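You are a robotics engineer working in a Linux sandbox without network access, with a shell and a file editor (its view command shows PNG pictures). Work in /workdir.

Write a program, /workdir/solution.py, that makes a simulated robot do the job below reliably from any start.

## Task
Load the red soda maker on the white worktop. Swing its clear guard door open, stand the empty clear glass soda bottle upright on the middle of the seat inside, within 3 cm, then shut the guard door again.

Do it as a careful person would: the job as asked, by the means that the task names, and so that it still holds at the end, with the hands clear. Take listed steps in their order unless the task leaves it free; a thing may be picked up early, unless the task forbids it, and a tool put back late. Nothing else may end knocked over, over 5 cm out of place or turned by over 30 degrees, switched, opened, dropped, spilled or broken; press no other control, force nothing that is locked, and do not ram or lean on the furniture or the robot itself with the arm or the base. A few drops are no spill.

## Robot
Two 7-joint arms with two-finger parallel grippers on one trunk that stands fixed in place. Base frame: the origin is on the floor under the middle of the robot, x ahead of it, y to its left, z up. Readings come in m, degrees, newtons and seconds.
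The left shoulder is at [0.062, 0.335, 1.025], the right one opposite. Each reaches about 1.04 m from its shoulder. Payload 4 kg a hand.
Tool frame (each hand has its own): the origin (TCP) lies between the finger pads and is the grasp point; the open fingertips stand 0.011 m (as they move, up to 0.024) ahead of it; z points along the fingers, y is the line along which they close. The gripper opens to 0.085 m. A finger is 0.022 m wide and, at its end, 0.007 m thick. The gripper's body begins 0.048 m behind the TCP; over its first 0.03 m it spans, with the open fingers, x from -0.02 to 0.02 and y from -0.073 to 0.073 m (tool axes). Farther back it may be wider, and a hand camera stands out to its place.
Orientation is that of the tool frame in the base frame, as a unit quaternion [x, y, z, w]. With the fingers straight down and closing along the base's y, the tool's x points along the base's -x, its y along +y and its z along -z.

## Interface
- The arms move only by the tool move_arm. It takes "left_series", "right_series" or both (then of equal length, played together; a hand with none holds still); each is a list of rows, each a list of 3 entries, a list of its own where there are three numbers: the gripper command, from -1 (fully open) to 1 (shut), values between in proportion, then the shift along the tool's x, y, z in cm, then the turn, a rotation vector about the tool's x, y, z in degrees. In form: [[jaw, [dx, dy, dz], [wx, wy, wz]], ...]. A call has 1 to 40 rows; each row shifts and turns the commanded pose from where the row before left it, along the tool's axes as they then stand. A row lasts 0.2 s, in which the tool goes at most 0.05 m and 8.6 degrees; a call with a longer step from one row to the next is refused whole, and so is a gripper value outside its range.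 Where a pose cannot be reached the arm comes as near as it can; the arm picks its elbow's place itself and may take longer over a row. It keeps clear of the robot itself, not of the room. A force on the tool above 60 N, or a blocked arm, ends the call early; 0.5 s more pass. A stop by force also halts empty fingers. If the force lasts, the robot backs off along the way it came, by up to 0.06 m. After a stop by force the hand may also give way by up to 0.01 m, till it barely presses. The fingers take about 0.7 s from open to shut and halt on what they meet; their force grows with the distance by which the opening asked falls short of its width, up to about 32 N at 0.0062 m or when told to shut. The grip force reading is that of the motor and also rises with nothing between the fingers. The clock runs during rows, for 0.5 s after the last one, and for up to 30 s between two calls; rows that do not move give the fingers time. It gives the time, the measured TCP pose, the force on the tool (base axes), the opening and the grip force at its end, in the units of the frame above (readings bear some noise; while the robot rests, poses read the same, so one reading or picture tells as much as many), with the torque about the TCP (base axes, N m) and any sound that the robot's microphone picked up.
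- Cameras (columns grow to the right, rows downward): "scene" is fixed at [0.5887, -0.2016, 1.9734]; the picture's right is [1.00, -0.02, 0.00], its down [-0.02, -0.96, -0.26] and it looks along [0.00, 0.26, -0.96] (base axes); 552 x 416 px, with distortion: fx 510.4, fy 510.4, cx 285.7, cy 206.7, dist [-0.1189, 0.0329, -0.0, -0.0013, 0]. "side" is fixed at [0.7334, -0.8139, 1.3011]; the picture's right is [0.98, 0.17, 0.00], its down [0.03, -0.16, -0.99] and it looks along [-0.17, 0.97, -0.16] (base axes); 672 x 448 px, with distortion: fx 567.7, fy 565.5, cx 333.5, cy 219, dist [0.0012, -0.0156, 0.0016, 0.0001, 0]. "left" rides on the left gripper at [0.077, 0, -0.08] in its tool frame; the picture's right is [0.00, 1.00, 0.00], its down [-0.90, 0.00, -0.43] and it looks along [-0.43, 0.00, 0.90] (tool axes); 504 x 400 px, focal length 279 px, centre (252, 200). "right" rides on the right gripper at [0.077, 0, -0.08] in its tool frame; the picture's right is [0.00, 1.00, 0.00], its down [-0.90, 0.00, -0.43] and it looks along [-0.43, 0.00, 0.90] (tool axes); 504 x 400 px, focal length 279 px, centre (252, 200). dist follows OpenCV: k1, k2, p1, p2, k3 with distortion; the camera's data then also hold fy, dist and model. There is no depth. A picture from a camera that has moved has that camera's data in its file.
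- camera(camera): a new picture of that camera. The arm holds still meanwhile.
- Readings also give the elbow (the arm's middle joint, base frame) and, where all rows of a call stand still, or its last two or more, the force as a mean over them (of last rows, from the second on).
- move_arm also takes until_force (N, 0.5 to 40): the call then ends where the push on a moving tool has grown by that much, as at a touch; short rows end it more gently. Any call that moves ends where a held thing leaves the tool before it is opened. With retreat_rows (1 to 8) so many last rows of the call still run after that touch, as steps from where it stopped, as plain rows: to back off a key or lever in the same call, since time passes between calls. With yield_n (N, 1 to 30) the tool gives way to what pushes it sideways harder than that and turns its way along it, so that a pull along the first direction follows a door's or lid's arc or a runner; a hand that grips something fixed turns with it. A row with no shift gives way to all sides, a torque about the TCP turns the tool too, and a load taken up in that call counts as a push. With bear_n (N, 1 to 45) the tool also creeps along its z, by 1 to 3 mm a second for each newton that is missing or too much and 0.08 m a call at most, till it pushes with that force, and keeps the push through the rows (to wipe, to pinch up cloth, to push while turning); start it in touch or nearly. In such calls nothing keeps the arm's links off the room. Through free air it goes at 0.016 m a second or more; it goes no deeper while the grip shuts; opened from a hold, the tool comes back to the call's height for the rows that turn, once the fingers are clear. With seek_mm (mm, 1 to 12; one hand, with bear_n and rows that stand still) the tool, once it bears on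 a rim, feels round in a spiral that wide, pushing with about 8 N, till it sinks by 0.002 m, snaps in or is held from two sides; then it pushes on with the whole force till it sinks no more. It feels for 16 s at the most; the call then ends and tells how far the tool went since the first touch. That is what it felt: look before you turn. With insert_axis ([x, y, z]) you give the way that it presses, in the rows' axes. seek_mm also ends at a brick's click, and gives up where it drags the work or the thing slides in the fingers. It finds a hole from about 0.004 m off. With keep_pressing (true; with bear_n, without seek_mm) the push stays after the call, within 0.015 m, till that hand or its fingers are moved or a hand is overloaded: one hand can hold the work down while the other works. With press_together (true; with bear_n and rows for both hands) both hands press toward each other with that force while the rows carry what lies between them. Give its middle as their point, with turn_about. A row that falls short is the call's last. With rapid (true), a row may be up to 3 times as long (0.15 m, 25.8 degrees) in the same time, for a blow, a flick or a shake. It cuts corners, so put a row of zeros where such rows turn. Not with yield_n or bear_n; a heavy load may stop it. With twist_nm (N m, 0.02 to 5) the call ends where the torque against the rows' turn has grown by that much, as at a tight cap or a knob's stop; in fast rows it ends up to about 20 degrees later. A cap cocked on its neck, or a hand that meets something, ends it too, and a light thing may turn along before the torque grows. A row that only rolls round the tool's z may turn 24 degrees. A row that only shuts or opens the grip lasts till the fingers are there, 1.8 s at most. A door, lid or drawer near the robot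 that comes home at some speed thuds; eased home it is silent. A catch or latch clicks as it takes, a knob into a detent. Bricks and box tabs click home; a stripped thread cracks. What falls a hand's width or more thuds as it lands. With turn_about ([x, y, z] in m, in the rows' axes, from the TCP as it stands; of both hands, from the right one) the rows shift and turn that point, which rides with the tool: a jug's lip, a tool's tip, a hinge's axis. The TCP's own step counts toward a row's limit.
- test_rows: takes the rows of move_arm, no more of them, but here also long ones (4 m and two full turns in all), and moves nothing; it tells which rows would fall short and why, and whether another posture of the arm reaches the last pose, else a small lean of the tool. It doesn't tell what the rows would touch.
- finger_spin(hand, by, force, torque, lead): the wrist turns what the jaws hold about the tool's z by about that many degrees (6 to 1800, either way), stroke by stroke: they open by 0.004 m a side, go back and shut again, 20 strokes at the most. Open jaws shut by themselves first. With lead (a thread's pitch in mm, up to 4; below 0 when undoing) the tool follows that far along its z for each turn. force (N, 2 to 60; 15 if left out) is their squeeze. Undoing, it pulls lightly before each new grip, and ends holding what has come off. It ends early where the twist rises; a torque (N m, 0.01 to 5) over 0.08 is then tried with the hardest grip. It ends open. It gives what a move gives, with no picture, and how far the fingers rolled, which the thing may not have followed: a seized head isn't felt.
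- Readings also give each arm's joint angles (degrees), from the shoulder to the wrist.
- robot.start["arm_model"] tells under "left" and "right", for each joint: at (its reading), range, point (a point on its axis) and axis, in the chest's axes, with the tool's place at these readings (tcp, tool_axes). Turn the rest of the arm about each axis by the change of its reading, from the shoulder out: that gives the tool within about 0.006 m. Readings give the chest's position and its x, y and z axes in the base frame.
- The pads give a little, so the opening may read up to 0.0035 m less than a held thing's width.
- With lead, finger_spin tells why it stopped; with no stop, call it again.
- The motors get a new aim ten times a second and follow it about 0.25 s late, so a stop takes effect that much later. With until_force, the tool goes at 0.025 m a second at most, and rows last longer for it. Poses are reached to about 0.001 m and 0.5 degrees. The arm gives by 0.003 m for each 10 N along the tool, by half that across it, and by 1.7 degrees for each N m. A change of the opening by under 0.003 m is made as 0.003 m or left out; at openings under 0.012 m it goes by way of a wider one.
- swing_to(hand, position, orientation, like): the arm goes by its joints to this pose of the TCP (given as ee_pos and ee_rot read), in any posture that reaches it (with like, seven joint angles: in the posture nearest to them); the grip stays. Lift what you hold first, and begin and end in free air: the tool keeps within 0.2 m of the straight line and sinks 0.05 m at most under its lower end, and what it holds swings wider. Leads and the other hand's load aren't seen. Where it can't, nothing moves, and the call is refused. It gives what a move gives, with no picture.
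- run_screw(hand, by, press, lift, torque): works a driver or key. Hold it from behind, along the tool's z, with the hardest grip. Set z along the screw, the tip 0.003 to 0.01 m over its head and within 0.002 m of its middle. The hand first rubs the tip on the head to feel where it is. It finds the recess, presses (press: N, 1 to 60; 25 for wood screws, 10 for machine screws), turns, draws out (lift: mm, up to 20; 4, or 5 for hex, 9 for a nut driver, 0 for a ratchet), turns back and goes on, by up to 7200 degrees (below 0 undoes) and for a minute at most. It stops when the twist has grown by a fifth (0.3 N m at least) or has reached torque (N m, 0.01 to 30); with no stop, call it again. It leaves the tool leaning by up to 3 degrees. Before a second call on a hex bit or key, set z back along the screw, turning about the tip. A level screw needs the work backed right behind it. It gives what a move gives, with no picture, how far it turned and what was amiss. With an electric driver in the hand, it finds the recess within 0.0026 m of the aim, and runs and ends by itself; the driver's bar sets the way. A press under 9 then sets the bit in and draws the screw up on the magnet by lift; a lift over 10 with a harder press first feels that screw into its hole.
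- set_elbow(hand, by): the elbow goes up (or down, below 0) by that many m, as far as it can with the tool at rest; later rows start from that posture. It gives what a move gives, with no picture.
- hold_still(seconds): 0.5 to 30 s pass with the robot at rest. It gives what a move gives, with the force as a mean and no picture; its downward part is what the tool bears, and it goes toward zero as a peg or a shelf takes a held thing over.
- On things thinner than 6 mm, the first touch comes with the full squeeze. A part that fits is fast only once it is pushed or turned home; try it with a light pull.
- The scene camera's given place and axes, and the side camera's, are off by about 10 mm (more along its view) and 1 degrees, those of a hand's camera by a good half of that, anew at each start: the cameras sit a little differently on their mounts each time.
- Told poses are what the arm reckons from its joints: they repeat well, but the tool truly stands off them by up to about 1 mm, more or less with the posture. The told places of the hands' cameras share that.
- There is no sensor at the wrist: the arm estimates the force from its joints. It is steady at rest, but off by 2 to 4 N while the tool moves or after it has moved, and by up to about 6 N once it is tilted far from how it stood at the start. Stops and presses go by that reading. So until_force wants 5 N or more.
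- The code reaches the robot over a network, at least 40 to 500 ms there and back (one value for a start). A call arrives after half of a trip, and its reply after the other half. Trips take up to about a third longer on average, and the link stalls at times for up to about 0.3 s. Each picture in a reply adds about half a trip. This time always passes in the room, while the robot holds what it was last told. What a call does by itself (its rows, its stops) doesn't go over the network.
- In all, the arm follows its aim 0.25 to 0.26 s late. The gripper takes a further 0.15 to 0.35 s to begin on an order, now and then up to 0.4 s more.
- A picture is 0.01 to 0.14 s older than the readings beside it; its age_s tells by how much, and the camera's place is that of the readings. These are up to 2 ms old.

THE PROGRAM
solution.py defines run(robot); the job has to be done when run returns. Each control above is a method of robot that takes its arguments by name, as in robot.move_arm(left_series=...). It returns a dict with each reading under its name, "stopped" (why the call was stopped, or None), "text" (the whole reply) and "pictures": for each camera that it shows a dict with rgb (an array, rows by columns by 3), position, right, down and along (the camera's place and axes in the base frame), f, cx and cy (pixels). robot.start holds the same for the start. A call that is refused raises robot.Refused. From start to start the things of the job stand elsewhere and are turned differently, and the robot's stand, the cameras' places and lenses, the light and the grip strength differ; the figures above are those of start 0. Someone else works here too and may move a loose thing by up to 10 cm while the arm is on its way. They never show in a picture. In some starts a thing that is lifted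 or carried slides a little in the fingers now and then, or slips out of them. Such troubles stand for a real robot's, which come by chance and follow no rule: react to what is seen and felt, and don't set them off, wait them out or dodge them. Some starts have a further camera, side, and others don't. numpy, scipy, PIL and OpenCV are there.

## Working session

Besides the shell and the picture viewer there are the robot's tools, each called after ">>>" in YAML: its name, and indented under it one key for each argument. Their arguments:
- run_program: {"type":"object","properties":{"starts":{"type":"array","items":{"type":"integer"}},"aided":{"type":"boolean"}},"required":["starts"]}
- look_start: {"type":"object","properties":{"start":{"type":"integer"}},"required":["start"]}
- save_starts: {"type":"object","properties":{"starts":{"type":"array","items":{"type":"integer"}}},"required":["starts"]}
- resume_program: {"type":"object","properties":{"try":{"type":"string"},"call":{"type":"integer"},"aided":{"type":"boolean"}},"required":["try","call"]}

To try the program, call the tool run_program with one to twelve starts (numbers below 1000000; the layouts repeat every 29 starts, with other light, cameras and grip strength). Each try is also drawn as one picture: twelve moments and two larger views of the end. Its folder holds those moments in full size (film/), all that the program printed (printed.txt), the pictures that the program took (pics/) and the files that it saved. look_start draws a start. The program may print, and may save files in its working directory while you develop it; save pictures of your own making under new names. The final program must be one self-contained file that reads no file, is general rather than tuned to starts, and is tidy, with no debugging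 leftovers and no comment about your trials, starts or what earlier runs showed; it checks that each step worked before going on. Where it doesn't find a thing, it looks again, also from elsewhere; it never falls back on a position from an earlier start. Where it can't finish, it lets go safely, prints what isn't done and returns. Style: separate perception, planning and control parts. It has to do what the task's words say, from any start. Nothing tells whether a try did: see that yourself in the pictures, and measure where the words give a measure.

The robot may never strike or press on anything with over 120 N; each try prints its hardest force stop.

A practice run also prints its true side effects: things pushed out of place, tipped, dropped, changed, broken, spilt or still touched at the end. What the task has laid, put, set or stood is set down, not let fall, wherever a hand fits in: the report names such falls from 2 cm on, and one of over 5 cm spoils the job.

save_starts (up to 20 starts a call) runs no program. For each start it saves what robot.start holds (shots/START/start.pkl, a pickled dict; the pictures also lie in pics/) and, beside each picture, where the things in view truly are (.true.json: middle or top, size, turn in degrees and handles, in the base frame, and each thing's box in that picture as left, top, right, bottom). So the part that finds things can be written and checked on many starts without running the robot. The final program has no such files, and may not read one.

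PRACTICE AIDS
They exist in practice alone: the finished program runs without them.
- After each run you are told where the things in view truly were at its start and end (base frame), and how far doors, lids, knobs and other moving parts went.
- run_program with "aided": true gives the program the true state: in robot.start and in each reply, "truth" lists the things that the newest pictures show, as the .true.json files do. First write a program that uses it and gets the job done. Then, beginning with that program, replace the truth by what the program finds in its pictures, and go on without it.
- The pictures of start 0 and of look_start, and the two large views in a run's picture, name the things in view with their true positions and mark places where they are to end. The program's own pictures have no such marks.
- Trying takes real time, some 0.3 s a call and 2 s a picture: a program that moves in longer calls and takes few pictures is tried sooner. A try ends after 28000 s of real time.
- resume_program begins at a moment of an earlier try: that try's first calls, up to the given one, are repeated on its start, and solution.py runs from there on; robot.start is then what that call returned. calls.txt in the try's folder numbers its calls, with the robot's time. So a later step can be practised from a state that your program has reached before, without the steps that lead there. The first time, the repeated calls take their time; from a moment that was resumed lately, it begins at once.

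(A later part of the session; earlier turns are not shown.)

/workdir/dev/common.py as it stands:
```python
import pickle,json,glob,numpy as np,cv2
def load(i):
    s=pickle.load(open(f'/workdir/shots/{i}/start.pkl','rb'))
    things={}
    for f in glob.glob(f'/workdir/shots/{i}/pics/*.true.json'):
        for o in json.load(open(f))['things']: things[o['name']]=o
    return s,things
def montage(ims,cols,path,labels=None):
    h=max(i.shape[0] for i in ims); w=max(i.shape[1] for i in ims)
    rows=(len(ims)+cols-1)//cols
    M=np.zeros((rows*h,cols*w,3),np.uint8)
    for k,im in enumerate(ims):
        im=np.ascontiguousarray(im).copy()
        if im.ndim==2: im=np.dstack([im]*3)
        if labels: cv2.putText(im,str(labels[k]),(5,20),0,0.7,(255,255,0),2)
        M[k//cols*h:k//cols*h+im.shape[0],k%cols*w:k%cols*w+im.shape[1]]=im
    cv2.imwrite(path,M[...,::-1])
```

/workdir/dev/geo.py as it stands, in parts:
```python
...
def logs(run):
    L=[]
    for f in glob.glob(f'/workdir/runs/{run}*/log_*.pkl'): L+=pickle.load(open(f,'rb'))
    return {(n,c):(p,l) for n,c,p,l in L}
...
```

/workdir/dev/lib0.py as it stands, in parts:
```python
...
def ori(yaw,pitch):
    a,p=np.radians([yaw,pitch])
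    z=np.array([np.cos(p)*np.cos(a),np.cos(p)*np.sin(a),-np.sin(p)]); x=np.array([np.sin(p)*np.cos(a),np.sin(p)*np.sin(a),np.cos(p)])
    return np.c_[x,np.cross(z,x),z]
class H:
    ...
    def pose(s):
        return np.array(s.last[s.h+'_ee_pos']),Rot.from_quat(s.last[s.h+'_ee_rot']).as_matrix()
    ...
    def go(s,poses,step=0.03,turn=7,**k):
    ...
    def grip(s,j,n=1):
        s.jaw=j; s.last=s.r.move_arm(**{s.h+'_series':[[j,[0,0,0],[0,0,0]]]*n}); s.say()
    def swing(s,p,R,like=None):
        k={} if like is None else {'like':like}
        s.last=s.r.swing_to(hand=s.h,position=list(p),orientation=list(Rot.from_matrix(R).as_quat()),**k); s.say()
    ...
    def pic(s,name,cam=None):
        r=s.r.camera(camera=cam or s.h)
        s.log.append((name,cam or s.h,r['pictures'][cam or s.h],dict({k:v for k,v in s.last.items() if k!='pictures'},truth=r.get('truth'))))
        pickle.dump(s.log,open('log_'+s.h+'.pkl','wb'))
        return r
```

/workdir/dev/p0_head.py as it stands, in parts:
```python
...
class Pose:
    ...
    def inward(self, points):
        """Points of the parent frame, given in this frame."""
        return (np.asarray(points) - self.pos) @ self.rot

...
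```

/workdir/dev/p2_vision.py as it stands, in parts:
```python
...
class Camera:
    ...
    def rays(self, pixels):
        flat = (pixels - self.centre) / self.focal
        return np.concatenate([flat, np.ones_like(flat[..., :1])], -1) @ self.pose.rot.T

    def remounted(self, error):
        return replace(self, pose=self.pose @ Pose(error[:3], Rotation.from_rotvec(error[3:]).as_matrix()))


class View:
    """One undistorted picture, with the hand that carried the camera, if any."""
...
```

View /workdir/view/a.png

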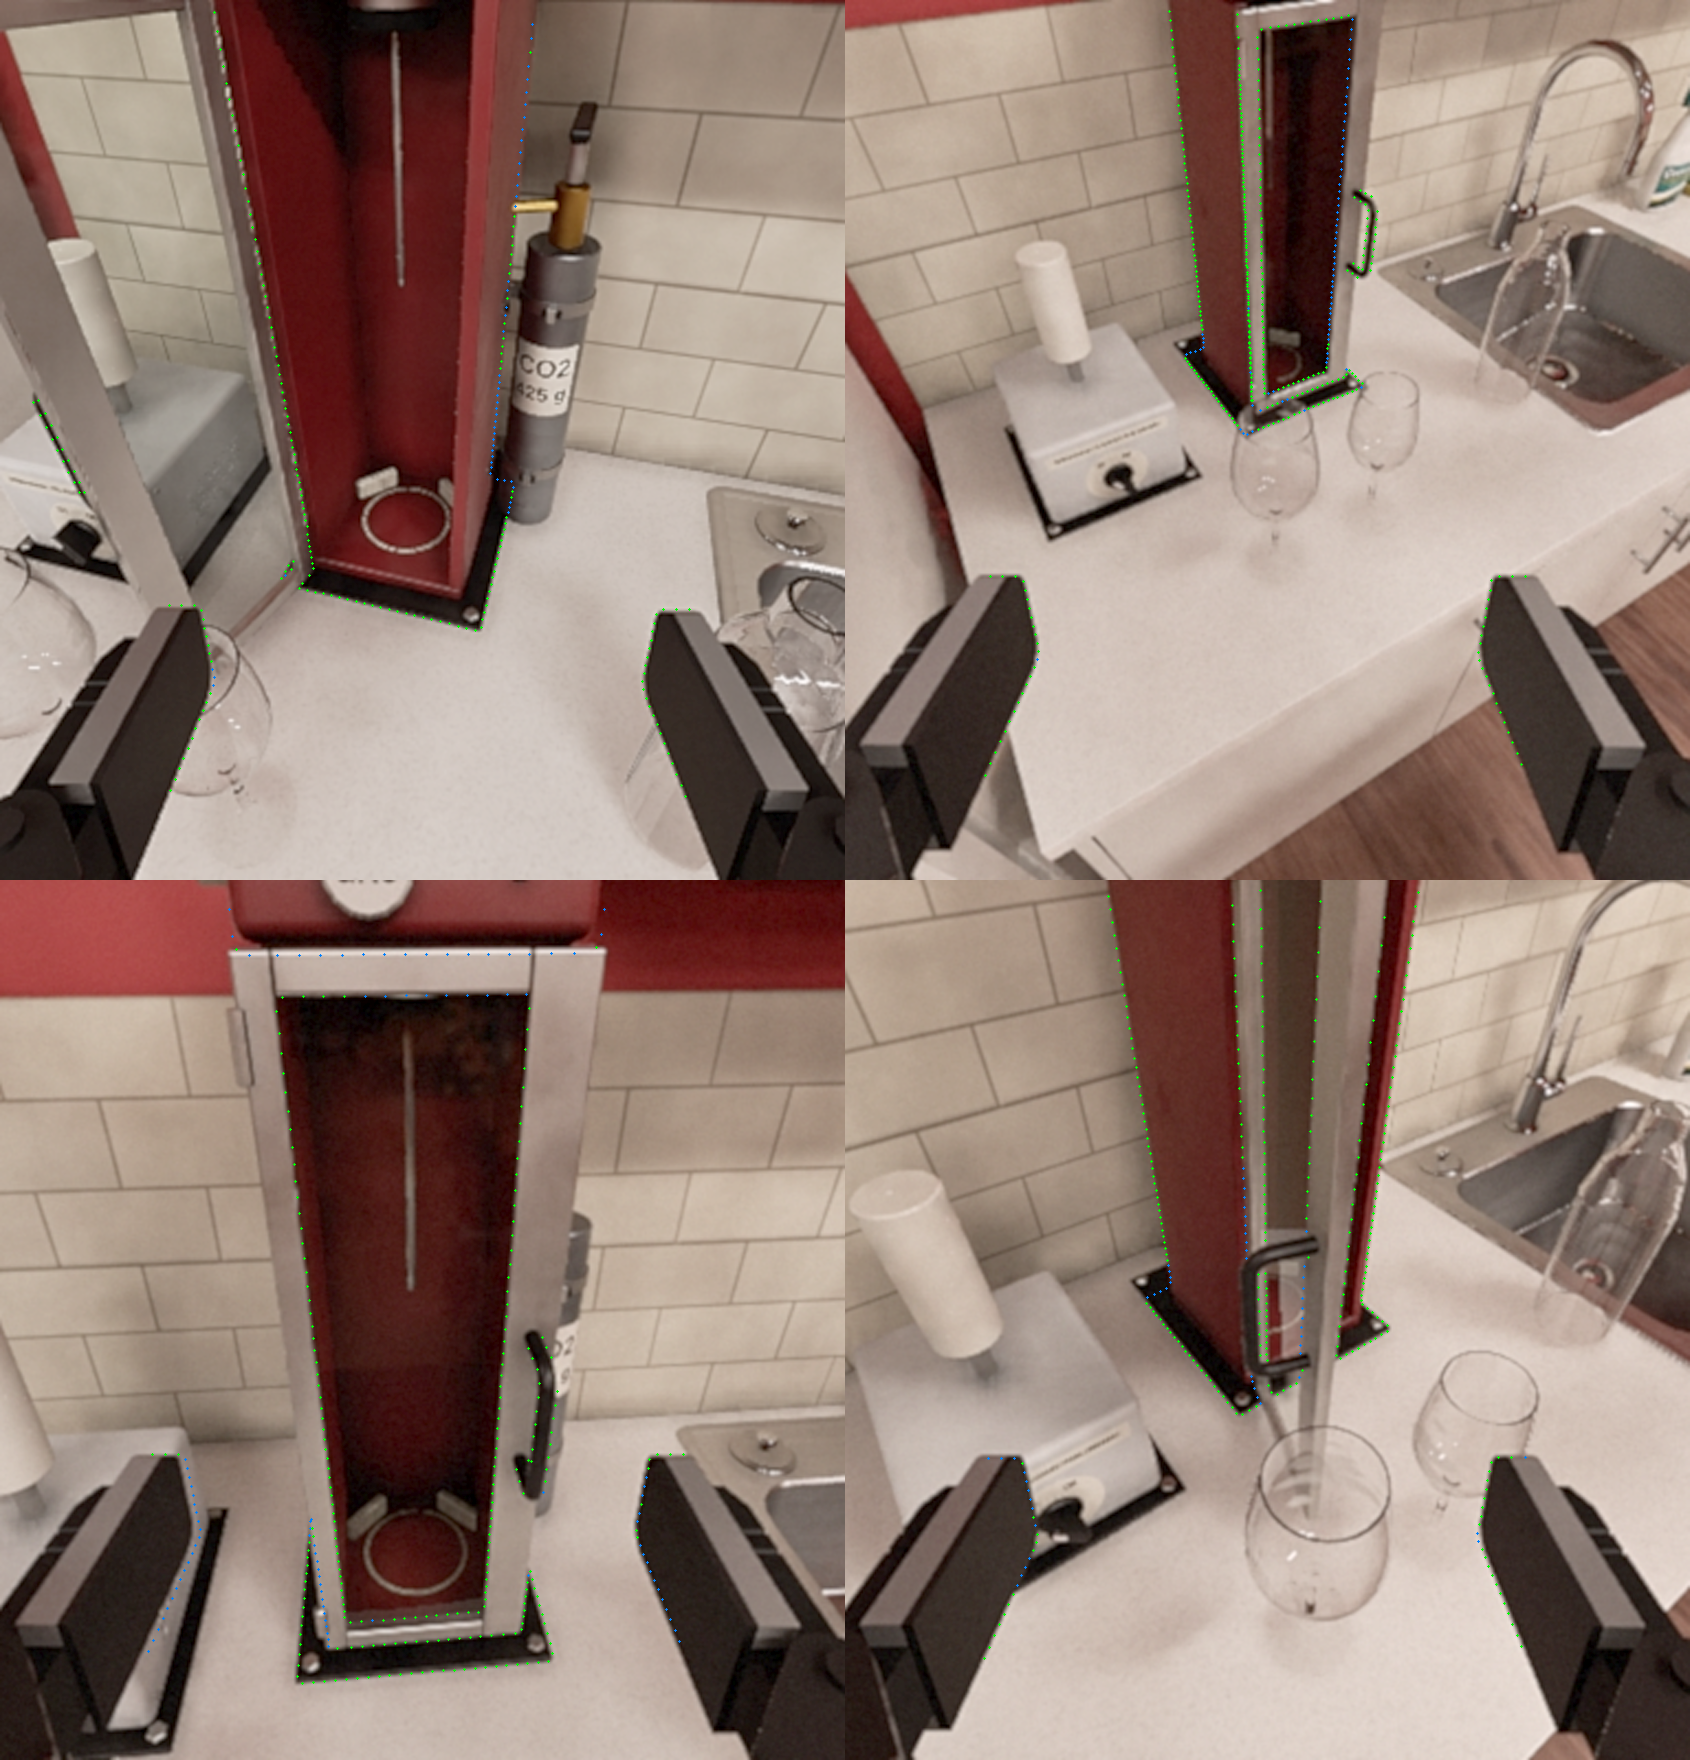

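```bash
cd /workdir/dev; cat > m2.py <<'E'
from geo import *
for f in ('p0_head','p1_shapes','p2_vision'): exec(open(f+'.py').read())
np.set_printoptions(precision=2,suppress=True,linewidth=200)
D=logs('006'); M=pickle.load(open('mounts.pkl','rb'))
for (n,c),(p,l) in list(D.items())[::3]:
    if c not in HANDS: continue
    v=View(c,p); t=Pose(np.array(l[c+'_ee_pos']),Rot.from_quat(l[c+'_ee_rot']).as_matrix())
    print(n,c,1000*t.inward(v.told.pose.pos),Rot.from_matrix(t.rot.T@v.told.pose.rot).as_euler('zyx',degrees=True))
for i in range(6):
    s,_=load(i)
    for c in HANDS:
        v=View(c,s['pictures'][c]); t=Pose(np.array(s[c+'_ee_pos']),Rot.from_quat(s[c+'_ee_rot']).as_matrix())
        print(i,c,1000*t.inward(v.told.pose.pos),Rot.from_matrix(t.rot.T@v.told.pose.rot).as_euler('zyx',degrees=True))
np.set_printoptions(precision=4)
def bk(key,uv,axis,val,run='006'):
    cam=View('',logs(run)[key][0]).told.remounted(M[run+key[1]]); d=cam.rays(np.array(uv,float)); c=cam.pose.pos-[.915,0,.91]
    return c+d*(val-c[axis])/d[axis]
print('tube',bk(('h2','right'),(244.5,164.2),0,0),bk(('a2','left'),(246.2,186),0,0),bk(('g','right'),(60+401/2.2-.5,287/2.2-.5),0,0))
print('ring',bk(('h2','right'),(245,320.6),2,.02),bk(('h2','right'),(217.1,320.6),2,.02))
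print('floor front',bk(('h2','right'),(192,361.7),2,.02),bk(('h2','right'),(286.9,370.8),2,.02),bk(('h2','right'),(295,372.6),2,.02))
print('V',bk(('h2','right'),(212.2,307.9),2,.02),bk(('h2','right'),(234.7,293),2,.02))
print('plate back',bk(('f2','left'),(60+(1131-845)/2.2,(1281-880)/2.2),2,.004),bk(('rest','left'),(60+(1172-845)/2.2,341/2.2),2,.004))
print('polisher plate',[bk(('rest','left'),(60+(x-845)/2.2,y/2.2),2,.0) for x,y in [(1049,539),(1200,476),(1004,428)]])
print('worktop corner',[bk(('rest','left'),(60+(x-845)/2.2,y/2.2),2,.0) for x,y in [(1049,855),(925,408),(1690,455)]])
print('mop top',bk(('rest','left'),(60+(1040-845)/2.2,252/2.2),0,-.03))
print('cyl',bk(('g','right'),(60+530/2.2,505/2.2),2,0),bk(('g','right'),(60+563/2.2,243/2.2),1,-.115))
print('sink',bk(('g','right'),(60+708/2.2,488/2.2),2,0),bk(('rest','right'),(285,301),2,0))
b=np.array([.711,-.269,.91])-[.915,0,.91]
cam=View('',D['j2','right'][0]).told.remounted(M['006right'])
for uv in [(231.5,175),(276,175),(231.5,200),(275.5,200),(213.5,235),(293,235),(207.5,266),(297,266),(218.5,350),(285,350)]:
    d=cam.rays(np.array(uv,float)); c=cam.pose.pos-[.711,-.269,.91]; t=-(c[:2]@d[:2])/(d[:2]@d[:2]); q=c+t*d; print(uv,np.hypot(*q[:2]).round(4),q[2].round(4))
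E
python3 m2.py
```

```text
rest right [ 77.45  -0.74 -80.05] [ 89.98 -25.59   0.14]
h right [ 76.98  -0.52 -80.36] [ 89.98 -25.45   0.06]
i right [ 77.67  -1.03 -79.78] [ 90.   -25.47   0.15]
k right [ 77.06  -1.07 -80.67] [ 90.02 -25.51   0.15]
q right [ 77.63  -0.18 -80.5 ] [ 89.96 -25.57   0.04]
u right [ 77.46  -1.02 -80.27] [ 90.02 -25.48   0.16]
w right [ 77.76  -1.15 -80.6 ] [ 89.96 -25.52   0.23]
a2 left [ 76.31   0.57 -81.89] [ 89.99 -25.52   0.08]
e left [ 75.69   0.86 -80.86] [ 89.9  -25.49   0.03]
o60 left [ 75.71   1.19 -81.12] [ 89.9  -25.51   0.1 ]
o106 left [ 76.12   1.59 -80.83] [ 89.92 -25.56   0.09]
f left [ 75.76   1.3  -80.52] [ 89.93 -25.61  -0.06]
r left [ 75.68   1.22 -81.03] [ 90.01 -25.56   0.15]
0 left [ 75.7  -1.  -79.8] [ 90.   -25.46  -0.02]
0 right [ 77.04  -0.7  -80.45] [ 89.98 -25.39  -0.09]
1 left [ 78.6   -0.04 -79.4 ] [ 90.17 -25.56   0.09]
1 right [ 77.2    0.65 -80.4 ] [ 90.13 -25.54   0.1 ]
2 left [ 76.04   0.94 -79.55] [ 89.86 -25.45  -0.18]
2 right [ 76.1   0.  -80.3] [ 89.91 -25.49  -0.12]
3 left [ 74.94   0.54 -79.55] [ 90.   -25.43   0.02]
3 right [ 76.04  -1.   -80.45] [ 89.99 -25.46   0.04]
4 left [ 75.94  -0.96 -79.55] [ 89.93 -25.52  -0.09]
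4 right [ 77.56  -0.4  -80.55] [ 89.94 -25.58   0.04]
5 left [ 78.5  -0.7 -79.6] [ 89.96 -25.54  -0.08]
5 right [ 77.66   0.34 -80.14] [ 89.9  -25.61  -0.14]
tube [ 0.     -0.0009  0.2803] [0.     0.0018 0.2806] [-0.     -0.0005  0.2787]
ring [-0.0045 -0.0004  0.02  ] [-0.009   0.0428  0.02  ]
floor front [-0.0754  0.0636  0.02  ] [-0.0743 -0.0646  0.02  ] [-0.0755 -0.0752  0.02  ]
V [0.0135 0.0556 0.02  ] [0.0478 0.0238 0.02  ]
plate back [0.1335 0.0983 0.004 ] [0.139  0.0997 0.004 ]
polisher plate [array([-0.1363,  0.3776,  0.    ]), array([-0.1376,  0.1833,  0.    ]), array([0.079 , 0.3789, 0.    ])]
worktop corner [array([-0.4438,  0.4655,  0.    ]), array([0.1783, 0.4671, 0.    ]), array([-0.4285, -0.3831,  0.    ])]
mop top [-0.03    0.2797  0.2877]
cyl [ 0.0704 -0.1223  0.    ] [ 0.0836 -0.115   0.2923]
sink [ 0.1511 -0.314   0.    ] [-0.3507 -0.3229  0.    ]
(231.5, 175) 0.016 0.2487
(276, 175) 0.0174 0.2492
(231.5, 200) 0.0169 0.2258
(275.5, 200) 0.0183 0.2264
(213.5, 235) 0.0336 0.1923
(293, 235) 0.0352 0.1937
(207.5, 266) 0.0418 0.157
(297, 266) 0.0422 0.1585
(218.5, 350) 0.0414 0.0042
(285, 350) 0.0426 0.0071
```

```bash
cd /workdir
grep -n move_arm runs/006_start13/calls.txt | sed -n 14,22p;  cat dev/lib0.py > solution.py; cat >> solution.py <<'E'
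def run(robot):
    seat=np.array([.915,0,.93])
    r=H(robot,'right'); h=H(robot,'left')
    r.say=lambda:None
    r.jaw=0.18
    for pitch,yaw,y in [(10,0,0),(10,0,-.003),(10,0,-.006),(10,0,.003),(3,0,-.003),(10,-4,-.006),(10,4,0),(20,0,-.003)]:
        R=ori(yaw,pitch)
        r.go([(seat+[-.06,y,.246],R)],step=.02)
        r.go([(seat+[-.045,y,.246],R)],step=.02)
        f0=np.array(robot.hold_still(seconds=.5)['right_wrist_force'])
        r.go([(seat+[0.0,y,.246],R)],step=.0015,until_force=5)
        l=r.last; d=[t['now'] for t in robot.camera(camera='right')['truth'] if 'door' in t['name']]
        print(pitch,yaw,y,'->',np.round(np.array(l['right_ee_pos'])-seat,4),np.round(l['right_wrist_force']-f0,1),l['right_finger_gap'],bool(l['stopped']),d)
        r.go([(seat+[-.06,y,.246],R)],step=.02)
    r.go([([.7,-.03,1.22],ori(5,5)),([.62,-.12,1.2],ori(20,0))])
    h.swing([.50,.0,1.40],ori(-70,55),[30,0,10,80,-30,60,30]); h.pic('g35')
    r.grip(-.1,4); h.pic('g46');r.grip(-1,4); h.pic('g85'); r.pic('g85'); r.grip(.8,4); h.pic('g9')
E
```

```text
41:41 66.9 s move_arm
44:44 69.7 s move_arm
46:46 72.0 s move_arm
48:48 73.9 s move_arm
50:50 75.5 s move_arm
52:52 77.2 s move_arm
54:54 79.8 s move_arm
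57:57 81.4 s move_arm
60:60 86.0 s move_arm
```

```bash
cd /workdir && ls -la . dev && cat solution.py
```

```text
.:
total 40
drwxr-xr-x  8 agent agent 4096 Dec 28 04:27 .
drwxr-xr-x 22 root  root  4096 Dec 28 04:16 ..
drwxr-xr-x  2 agent agent 4096 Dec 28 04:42 dev
drwxr-xr-x  2 agent agent 4096 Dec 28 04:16 pics
drwxr-xr-x  6 agent agent 4096 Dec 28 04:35 runs
drwxr-xr-x 31 agent agent 4096 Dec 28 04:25 shots
-rw-r--r--  1 agent agent 3606 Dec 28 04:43 solution.py
drwxr-xr-x  3 agent agent 4096 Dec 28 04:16 start0
drwxr-xr-x  2 agent agent 4096 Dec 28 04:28 view

dev:
total 56
drwxr-xr-x 2 agent agent 4096 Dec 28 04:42 .
drwxr-xr-x 8 agent agent 4096 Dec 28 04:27 ..
-rw-r--r-- 1 agent agent  769 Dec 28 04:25 common.py
-rw-r--r-- 1 agent agent 4372 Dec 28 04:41 fitdims.py
-rw-r--r-- 1 agent agent 1407 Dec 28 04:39 geo.py
-rw-r--r-- 1 agent agent 2330 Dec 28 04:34 kin.py
-rw-r--r-- 1 agent agent 2554 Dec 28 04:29 lib0.py
-rw-r--r-- 1 agent agent 2479 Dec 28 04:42 m2.py
-rw-r--r-- 1 agent agent  477 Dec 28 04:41 mounts.pkl
-rw-r--r-- 1 agent agent 1537 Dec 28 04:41 p0_head.py
-rw-r--r-- 1 agent agent 1999 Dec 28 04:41 p1_shapes.py
-rw-r--r-- 1 agent agent 5207 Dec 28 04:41 p2_vision.py
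import numpy as np, pickle
from scipy.spatial.transform import Rotation as Rot
def ori(yaw,pitch):
    a,p=np.radians([yaw,pitch])
    z=np.array([np.cos(p)*np.cos(a),np.cos(p)*np.sin(a),-np.sin(p)]); x=np.array([np.sin(p)*np.cos(a),np.sin(p)*np.sin(a),np.cos(p)])
    return np.c_[x,np.cross(z,x),z]
class H:
    def __init__(s,robot,hand):
        s.r=robot; s.h=hand; s.last=robot.start; s.jaw=-1; s.log=[]; s.mv=[]; s.chunk=40
    def pose(s):
        return np.array(s.last[s.h+'_ee_pos']),Rot.from_quat(s.last[s.h+'_ee_rot']).as_matrix()
    def rows(s,poses,step=0.03,turn=7):
        p,R=s.pose(); rows=[]
        for q,Q in poses:
            q=np.array(q,float)
            w=Rot.from_matrix(R.T@Q).as_rotvec(); n=max(1,int(np.ceil(max(np.linalg.norm(q-p)/step,np.degrees(np.linalg.norm(w))/turn))))
            d=(q-p)/n
            for i in range(n):
                rows.append([s.jaw,list(100*R.T@d),list(np.degrees(w/n))]); R=R@Rot.from_rotvec(w/n).as_matrix()
            p=q
        return rows
    def go(s,poses,step=0.03,turn=7,**k):
        rows=s.rows(poses,step,turn)
        for i in range(0,len(rows),s.chunk):
            b=s.last
            s.last=s.r.move_arm(**{s.h+'_series':rows[i:i+s.chunk]},**k); s.say()
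            s.mv.append(({k:v for k,v in b.items() if k!='pictures'},rows[i:i+s.chunk],{k:v for k,v in s.last.items() if k!='pictures'}))
            pickle.dump(s.mv,open('mv_'+s.h+'.pkl','wb'))
            if s.last['stopped']: break
        return s.last
    def grip(s,j,n=1):
        s.jaw=j; s.last=s.r.move_arm(**{s.h+'_series':[[j,[0,0,0],[0,0,0]]]*n}); s.say()
    def swing(s,p,R,like=None):
        k={} if like is None else {'like':like}
        s.last=s.r.swing_to(hand=s.h,position=list(p),orientation=list(Rot.from_matrix(R).as_quat()),**k); s.say()
    def say(s):
        l=s.last;h=s.h
        d=[t['now'] for t in l.get('truth',[]) if 'door' in t['name']] if isinstance(l.get('truth'),list) else l.get('truth')
        print('t',l['time'],l[h+'_ee_pos'],l[h+'_joint angles'],'F',l[h+'_wrist_force'],'T',l[h+'_ft_torque'],'gap',l[h+'_finger_gap'],l[h+'_gripper_force'],'stop',l['stopped'],d,[(k,v) for k,v in l.items() if not k.startswith(('left_','right_','chest','truth','text','time','stopped','pictures'))])
    def pic(s,name,cam=None):
        r=s.r.camera(camera=cam or s.h)
        s.log.append((name,cam or s.h,r['pictures'][cam or s.h],dict({k:v for k,v in s.last.items() if k!='pictures'},truth=r.get('truth'))))
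        pickle.dump(s.log,open('log_'+s.h+'.pkl','wb'))
        return r
def run(robot):
    seat=np.array([.915,0,.93])
    r=H(robot,'right'); h=H(robot,'left')
    r.say=lambda:None
    r.jaw=0.18
    for pitch,yaw,y in [(10,0,0),(10,0,-.003),(10,0,-.006),(10,0,.003),(3,0,-.003),(10,-4,-.006),(10,4,0),(20,0,-.003)]:
        R=ori(yaw,pitch)
        r.go([(seat+[-.06,y,.246],R)],step=.02)
        r.go([(seat+[-.045,y,.246],R)],step=.02)
        f0=np.array(robot.hold_still(seconds=.5)['right_wrist_force'])
        r.go([(seat+[0.0,y,.246],R)],step=.0015,until_force=5)
        l=r.last; d=[t['now'] for t in robot.camera(camera='right')['truth'] if 'door' in t['name']]
        print(pitch,yaw,y,'->',np.round(np.array(l['right_ee_pos'])-seat,4),np.round(l['right_wrist_force']-f0,1),l['right_finger_gap'],bool(l['stopped']),d)
        r.go([(seat+[-.06,y,.246],R)],step=.02)
    r.go([([.7,-.03,1.22],ori(5,5)),([.62,-.12,1.2],ori(20,0))])
    h.swing([.50,.0,1.40],ori(-70,55),[30,0,10,80,-30,60,30]); h.pic('g35')
    r.grip(-.1,4); h.pic('g46');r.grip(-1,4); h.pic('g85'); r.pic('g85'); r.grip(.8,4); h.pic('g9')
```

```bash
cd /workdir/dev && for f in common.py geo.py kin.py p0_head.py p1_shapes.py p2_vision.py; do echo "#### $f"; cat $f; done
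```

```text
#### common.py
import pickle,json,glob,numpy as np,cv2
def load(i):
    s=pickle.load(open(f'/workdir/shots/{i}/start.pkl','rb'))
    things={}
    for f in glob.glob(f'/workdir/shots/{i}/pics/*.true.json'):
        for o in json.load(open(f))['things']: things[o['name']]=o
    return s,things
def montage(ims,cols,path,labels=None):
    h=max(i.shape[0] for i in ims); w=max(i.shape[1] for i in ims)
    rows=(len(ims)+cols-1)//cols
    M=np.zeros((rows*h,cols*w,3),np.uint8)
    for k,im in enumerate(ims):
        im=np.ascontiguousarray(im).copy()
        if im.ndim==2: im=np.dstack([im]*3)
        if labels: cv2.putText(im,str(labels[k]),(5,20),0,0.7,(255,255,0),2)
        M[k//cols*h:k//cols*h+im.shape[0],k%cols*w:k%cols*w+im.shape[1]]=im
    cv2.imwrite(path,M[...,::-1])
#### geo.py
from common import *
from scipy.spatial.transform import Rotation as Rot
def proj(p,X,m=np.zeros(6)):
    R=np.array([p['right'],p['down'],p['along']]); c=(np.asarray(X)-p['position'])@R.T
    c=Rot.from_rotvec(m[3:]).apply(c-m[:3])
    u=c[...,:2]/c[...,2:]
    if 'dist' in p:
        k1,k2,p1,p2,k3=p['dist']; x,y=u[...,0],u[...,1]; r2=x*x+y*y; f=1+k1*r2+k2*r2**2+k3*r2**3
        u=np.stack([x*f+2*p1*x*y+p2*(r2+2*x*x),y*f+p1*(r2+2*y*y)+2*p2*x*y],-1)
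    return u*[p['f'],p.get('fy',p['f'])]+[p['cx'],p['cy']]
def crop(im,x0,y0,x1,y1,k,gamma=0.7,grid=20):
    c=cv2.resize(im[y0:y1,x0:x1],None,fx=k,fy=k,interpolation=cv2.INTER_CUBIC)
    c=(255*(c/255.)**gamma).astype(np.uint8)
    if grid:
        for x in range(-(-x0//grid)*grid,x1,grid):
            X=int((x-x0+.5)*k); cv2.line(c,(X,0),(X,8),(0,255,0)); cv2.putText(c,str(x),(X-10,20),0,.35,(0,255,0))
        for y in range(-(-y0//grid)*grid,y1,grid):
            Y=int((y-y0+.5)*k); cv2.line(c,(0,Y),(8,Y),(0,255,0)); cv2.putText(c,str(y),(10,Y+4),0,.35,(0,255,0))
    return c
def logs(run):
    L=[]
    for f in glob.glob(f'/workdir/runs/{run}*/log_*.pkl'): L+=pickle.load(open(f,'rb'))
    return {(n,c):(p,l) for n,c,p,l in L}
def back(p,uv,axis,val,o=(0.915,0,0)):
    d=np.array(p['right'])*(uv[0]-p['cx'])/p['f']+np.array(p['down'])*(uv[1]-p['cy'])/p['f']+p['along']
    c=np.array(p['position'])-o
    return c+d*(val-c[axis])/d[axis]
#### kin.py
import numpy as np
from scipy.spatial.transform import Rotation
class Arm:
    def __init__(self, start, hand):
        model = start["arm_model"][hand]
        chest = np.array(start["chest axes"]).T
        origin = np.array(start["chest position"])
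        self.zero = np.radians(model["at"])
        self.limits = np.radians(model["range"])
        self.points = np.array(model["point"]) @ chest.T + origin
        axes = np.array(model["axis"]) @ chest.T
        self.axes = axes / np.linalg.norm(axes, axis=1, keepdims=True)
        self.skew = np.array([np.cross(np.eye(3), a) for a in self.axes])
        self.tcp = chest @ model["tcp"] + origin
        self.tool = Rotation.from_matrix(chest @ np.array(model["tool_axes"]).T).as_matrix()

    def forward(self, q):
        turn = (q - self.zero)[:, :, None, None]
        each = np.eye(3) + np.sin(turn) * self.skew + (1 - np.cos(turn)) * (self.skew @ self.skew)
        rot, at = np.tile(np.eye(3), (len(q), 1, 1)), np.tile(self.points[0], (len(q), 1))
        links = np.diff(np.vstack([self.points, self.tcp]), axis=0)
        joints, axes = [], []
        for i in range(7):
            joints.append(at)
            axes.append(rot @ self.axes[i])
            rot = rot @ each[:, i]
            at = at + rot @ links[i]
        return at, rot @ self.tool, np.stack(joints, 1), np.stack(axes, 1)

    def solve(self, q, pos, rot, steps, damping=0.01):
        for _ in range(steps + 1):
            at, now, joints, axes = self.forward(q)
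            error = np.hstack([pos - at, Rotation.from_matrix(rot @ now.transpose(0, 2, 1)).as_rotvec()])
            if _ == steps: break
            jac = np.concatenate([np.cross(axes, at[:, None] - joints), axes], 2)
            gram = jac.transpose(0, 2, 1) @ jac + damping ** 2 * np.eye(6)
            step = (jac @ np.linalg.solve(gram, error[..., None]))[..., 0]
            step /= np.maximum(1, np.abs(step).max(1, keepdims=True) / 0.5)
            q = q + step
        return q, np.linalg.norm(error * [1, 1, 1, .3, .3, .3], axis=1)

    def postures(self,pos,rot,n=200,seed=0):
        q=np.random.default_rng(seed).uniform(*self.limits.T,(n,7))
        q,e=self.solve(q,pos,rot,30,0.03); q=(q+np.pi)%(2*np.pi)-np.pi
        ok=(e<1e-3)&np.all((q>self.limits[:,0]+.1)&(q<self.limits[:,1]-.1),1)
        return q[ok]
#### p0_head.py
"""Load the soda maker: open its guard door, stand the bottle on the seat, shut the door.

Parts: shapes (what the things look like), perception (where they are), planning (how an
arm gets there), control (moving and checking) and the job itself.

The maker's own frame has its origin on the worktop under the middle of the seat, x pointing
into the cabin, y to the hinge side and z up. Lengths are in m, angles in radians.
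"""
from dataclasses import dataclass, field, replace

import cv2
import numpy as np
from scipy import ndimage
from scipy.spatial.transform import Rotation

HANDS = ("left", "right")
UP = np.array([0.0, 0.0, 1.0])


class Trouble(Exception):
    """A step did not work out."""


def about_z(angle):
    c, s = np.cos(angle), np.sin(angle)
    return np.array([[c, -s, 0.0], [s, c, 0.0], [0.0, 0.0, 1.0]])


def norm(vectors):
    return np.linalg.norm(vectors, axis=-1)


@dataclass(frozen=True)
class Pose:
    pos: np.ndarray
    rot: np.ndarray

    def outward(self, points):
        """Points of this frame, given in the parent frame."""
        return np.asarray(points) @ self.rot.T + self.pos

    def inward(self, points):
        """Points of the parent frame, given in this frame."""
        return (np.asarray(points) - self.pos) @ self.rot

    def __matmul__(self, inner):
        return Pose(self.outward(inner.pos), self.rot @ inner.rot)

    def moved(self, by):
        return Pose(self.pos + by, self.rot)

    def backed(self, distance):
        return self.moved(-distance * self.rot[:, 2])

#### p1_shapes.py

# ---------------------------------------------------------------- shapes

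DARK, LIGHT, UNKNOWN = -1, 1, 0
WORKTOP_HEIGHT = 0.91
SEAT_HEIGHT = 0.02
HINGE = np.array([-0.087, 0.075, 0.0])
HANDLE = np.array([-0.036, -0.135, 0.25])
DOOR_WIDTH = 0.151

# Boxes as (low corner, high corner, shade); those of the door are measured from the hinge.
BODY_BOXES = (
    ((-0.100, -0.099, 0.000), (0.100, 0.099, 0.008), DARK),
    ((-0.075, -0.075, 0.008), (0.075, 0.075, 0.020), DARK),
    ((-0.075, 0.065, 0.020), (0.075, 0.075, 0.478), DARK),
    ((-0.075, -0.075, 0.020), (0.075, -0.065, 0.478), DARK),
    ((0.065, -0.065, 0.020), (0.075, 0.065, 0.478), DARK),
    ((-0.075, -0.075, 0.478), (0.075, 0.075, 0.558), DARK),
    ((-0.0755, -0.062, 0.528), (-0.075, 0.062, 0.548), LIGHT),
)
DOOR_BOXES = (
    ((0.000, -0.016, 0.022), (0.010, 0.000, 0.478), LIGHT),
    ((0.000, -0.150, 0.022), (0.010, -0.120, 0.478), LIGHT),
    ((0.000, -0.120, 0.462), (0.010, -0.016, 0.478), LIGHT),
    ((0.000, -0.120, 0.022), (0.010, -0.016, 0.038), LIGHT),
    ((-0.041, -0.140, 0.205), (-0.031, -0.130, 0.295), DARK),
    ((-0.033, -0.140, 0.198), (0.000, -0.130, 0.208), DARK),
    ((-0.033, -0.140, 0.292), (0.000, -0.130, 0.302), DARK),
)


def fingertip(gap):
    """How far the fingertips stand ahead of the TCP at this opening."""
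    return np.sqrt(0.057 ** 2 - (gap / 2 - 0.005) ** 2) - 0.032


def finger_boxes(gap):
    """The pads, and blanks that cover the links behind them, in the tool frame."""
    tip, inner = fingertip(gap), gap / 2
    left = (((-0.011, inner, tip - 0.036), (0.011, inner + 0.007, tip), DARK),
            ((-0.011, inner + 0.007, tip - 0.036), (0.014, inner + 0.018, tip - 0.001), UNKNOWN),
            ((-0.022, inner - 0.006, -0.06), (0.022, 0.08, tip - 0.034), UNKNOWN))
    right = tuple(((lo[0], -hi[1], lo[2]), (hi[0], -lo[1], hi[2]), shade) for lo, hi, shade in left)
    return left + right


def door_pose(maker, angle):
    return maker @ Pose(HINGE, about_z(-angle))

#### p2_vision.py

# ---------------------------------------------------------------- perception

@dataclass(frozen=True)
class Camera:
    """A pinhole camera; the pose's axes are the picture's right, down and along."""
    pose: Pose
    focal: np.ndarray
    centre: np.ndarray

    def project(self, points):
        local = self.pose.inward(points)
        return local[..., :2] / np.maximum(local[..., 2:], 1e-3) * self.focal + self.centre

    def rays(self, pixels):
        flat = (pixels - self.centre) / self.focal
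        return np.concatenate([flat, np.ones_like(flat[..., :1])], -1) @ self.pose.rot.T

    def remounted(self, error):
        return replace(self, pose=self.pose @ Pose(error[:3], Rotation.from_rotvec(error[3:]).as_matrix()))


class View:
    """One undistorted picture, with the hand that carried the camera, if any."""

    def __init__(self, name, picture, tool=None, gap=None):
        self.name, self.tool, self.gap = name, tool, gap
        focal = np.array([picture["f"], picture.get("fy", picture["f"])])
        centre = np.array([picture["cx"], picture["cy"]]) - 0.5
        axes = Rotation.from_matrix(np.array([picture[k] for k in ("right", "down", "along")]).T)
        self.told = Camera(Pose(np.array(picture["position"]), axes.as_matrix()), focal, centre)
        rgb = np.ascontiguousarray(picture["rgb"])
        if picture.get("dist") is not None:
            matrix = np.array([[focal[0], 0, centre[0]], [0, focal[1], centre[1]], [0, 0, 1]])
            rgb = cv2.undistort(rgb, matrix, np.array(picture["dist"], float))
        self.rgb = rgb.astype(np.float32)
        self.size = np.array(rgb.shape[1::-1])
        self.grey = cv2.GaussianBlur(self.rgb[..., 1], (0, 0), 0.7)

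    def shows(self, pixels, margin=2):
        return np.all((pixels >= margin) & (pixels <= self.size - 1 - margin), -1)


def sample(image, pixels):
    return ndimage.map_coordinates(image, [pixels[..., 1], pixels[..., 0]], order=1, mode="nearest")


def cast(camera, pixels, solids):
    """Shade and depth of the nearest box behind each pixel; empty space counts as light."""
    rays = camera.rays(pixels)
    shade, depth = np.full(len(rays), LIGHT), np.full(len(rays), np.inf)
    for pose, boxes in solids:
        start, local = pose.inward(camera.pose.pos), rays @ pose.rot + 1e-12
        for lo, hi, box_shade in boxes:
            a, b = (lo - start) / local, (hi - start) / local
            enter, leave = np.minimum(a, b).max(1), np.maximum(a, b).min(1)
            hit = (enter < leave) & (enter > 0) & (enter < depth)
            shade[hit], depth[hit] = box_shade, enter[hit]
    return shade, depth


def box_edges(boxes, spacing):
    """Points along the edges of boxes, and the direction of the edge at each."""
    points, directions = [], []
    for lo, hi, shade in boxes:
        lo, size = np.array(lo), np.subtract(hi, lo)
        for axis in np.flatnonzero((size > 1.5 * spacing) & (shade != UNKNOWN)):
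            count = int(size[axis] / spacing)
            for corner in ((0, 0, 0), (0, 0, 1), (0, 1, 0), (0, 1, 1)):
                part = np.tile(np.roll(corner, axis), (count, 1)).astype(float)
                part[:, axis] = (np.arange(count) + 0.5) / count
                points.append(lo + part * size)
                directions.append(np.tile(np.eye(3)[axis], (count, 1)))
    return np.vstack(points), np.vstack(directions)


def visible_edges(view, camera, solids, index, spacing):
    """Edge points of one solid that part dark from light: local points, pixels, normals to the light."""
    pose, boxes = solids[index]
    local, directions = box_edges(boxes, spacing)
    pixels = camera.project(pose.outward(local))
    keep = view.shows(pixels, 4)
    local, directions, pixels = local[keep], directions[keep], pixels[keep]
    along = camera.project(pose.outward(local + 1e-3 * directions)) - pixels
    normals = along[:, ::-1] * [1, -1] / (norm(along)[:, None] + 1e-12)
    ahead, ahead_depth = cast(camera, pixels + 0.1 * normals, solids)
    behind, behind_depth = cast(camera, pixels - 0.1 * normals, solids)
    depth = camera.pose.inward(pose.outward(local))[:, 2]
    keep = (ahead * behind < 0) & (np.minimum(ahead_depth, behind_depth) > depth - 0.006)
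    return local[keep], pixels[keep], (normals * ahead[:, None])[keep]


def edge_offsets(view, pixels, normals, reach):
    """Offset along each normal to the likeliest step from dark to light, and that step's contrast."""
    steps = np.arange(-reach - 1.0, reach + 1.01, 0.5)
    profile = sample(view.grey, pixels[:, None] + steps[:, None] * normals[:, None])
    rise = profile[:, 2:] - profile[:, :-2]
    contrast = (rise / (profile[:, 2:] + profile[:, :-2] + 40))[:, 1:-1]
    steps, before, here, after = steps[2:-2], rise[:, :-2], rise[:, 1:-1], rise[:, 2:]
    contrast = np.where((here >= before) & (here > after), contrast, 0)
    best = np.argmax(np.minimum(contrast, 0.15) * np.exp(-0.7 * (steps / reach) ** 2), 1)
    before, here, after, contrast = (a[np.arange(len(best)), best] for a in (before, here, after, contrast))
    shift = 0.25 * (after - before) / np.maximum(2 * here - before - after, 1e-6)
    return steps[best] + np.clip(shift, -0.5, 0.5), contrast
```

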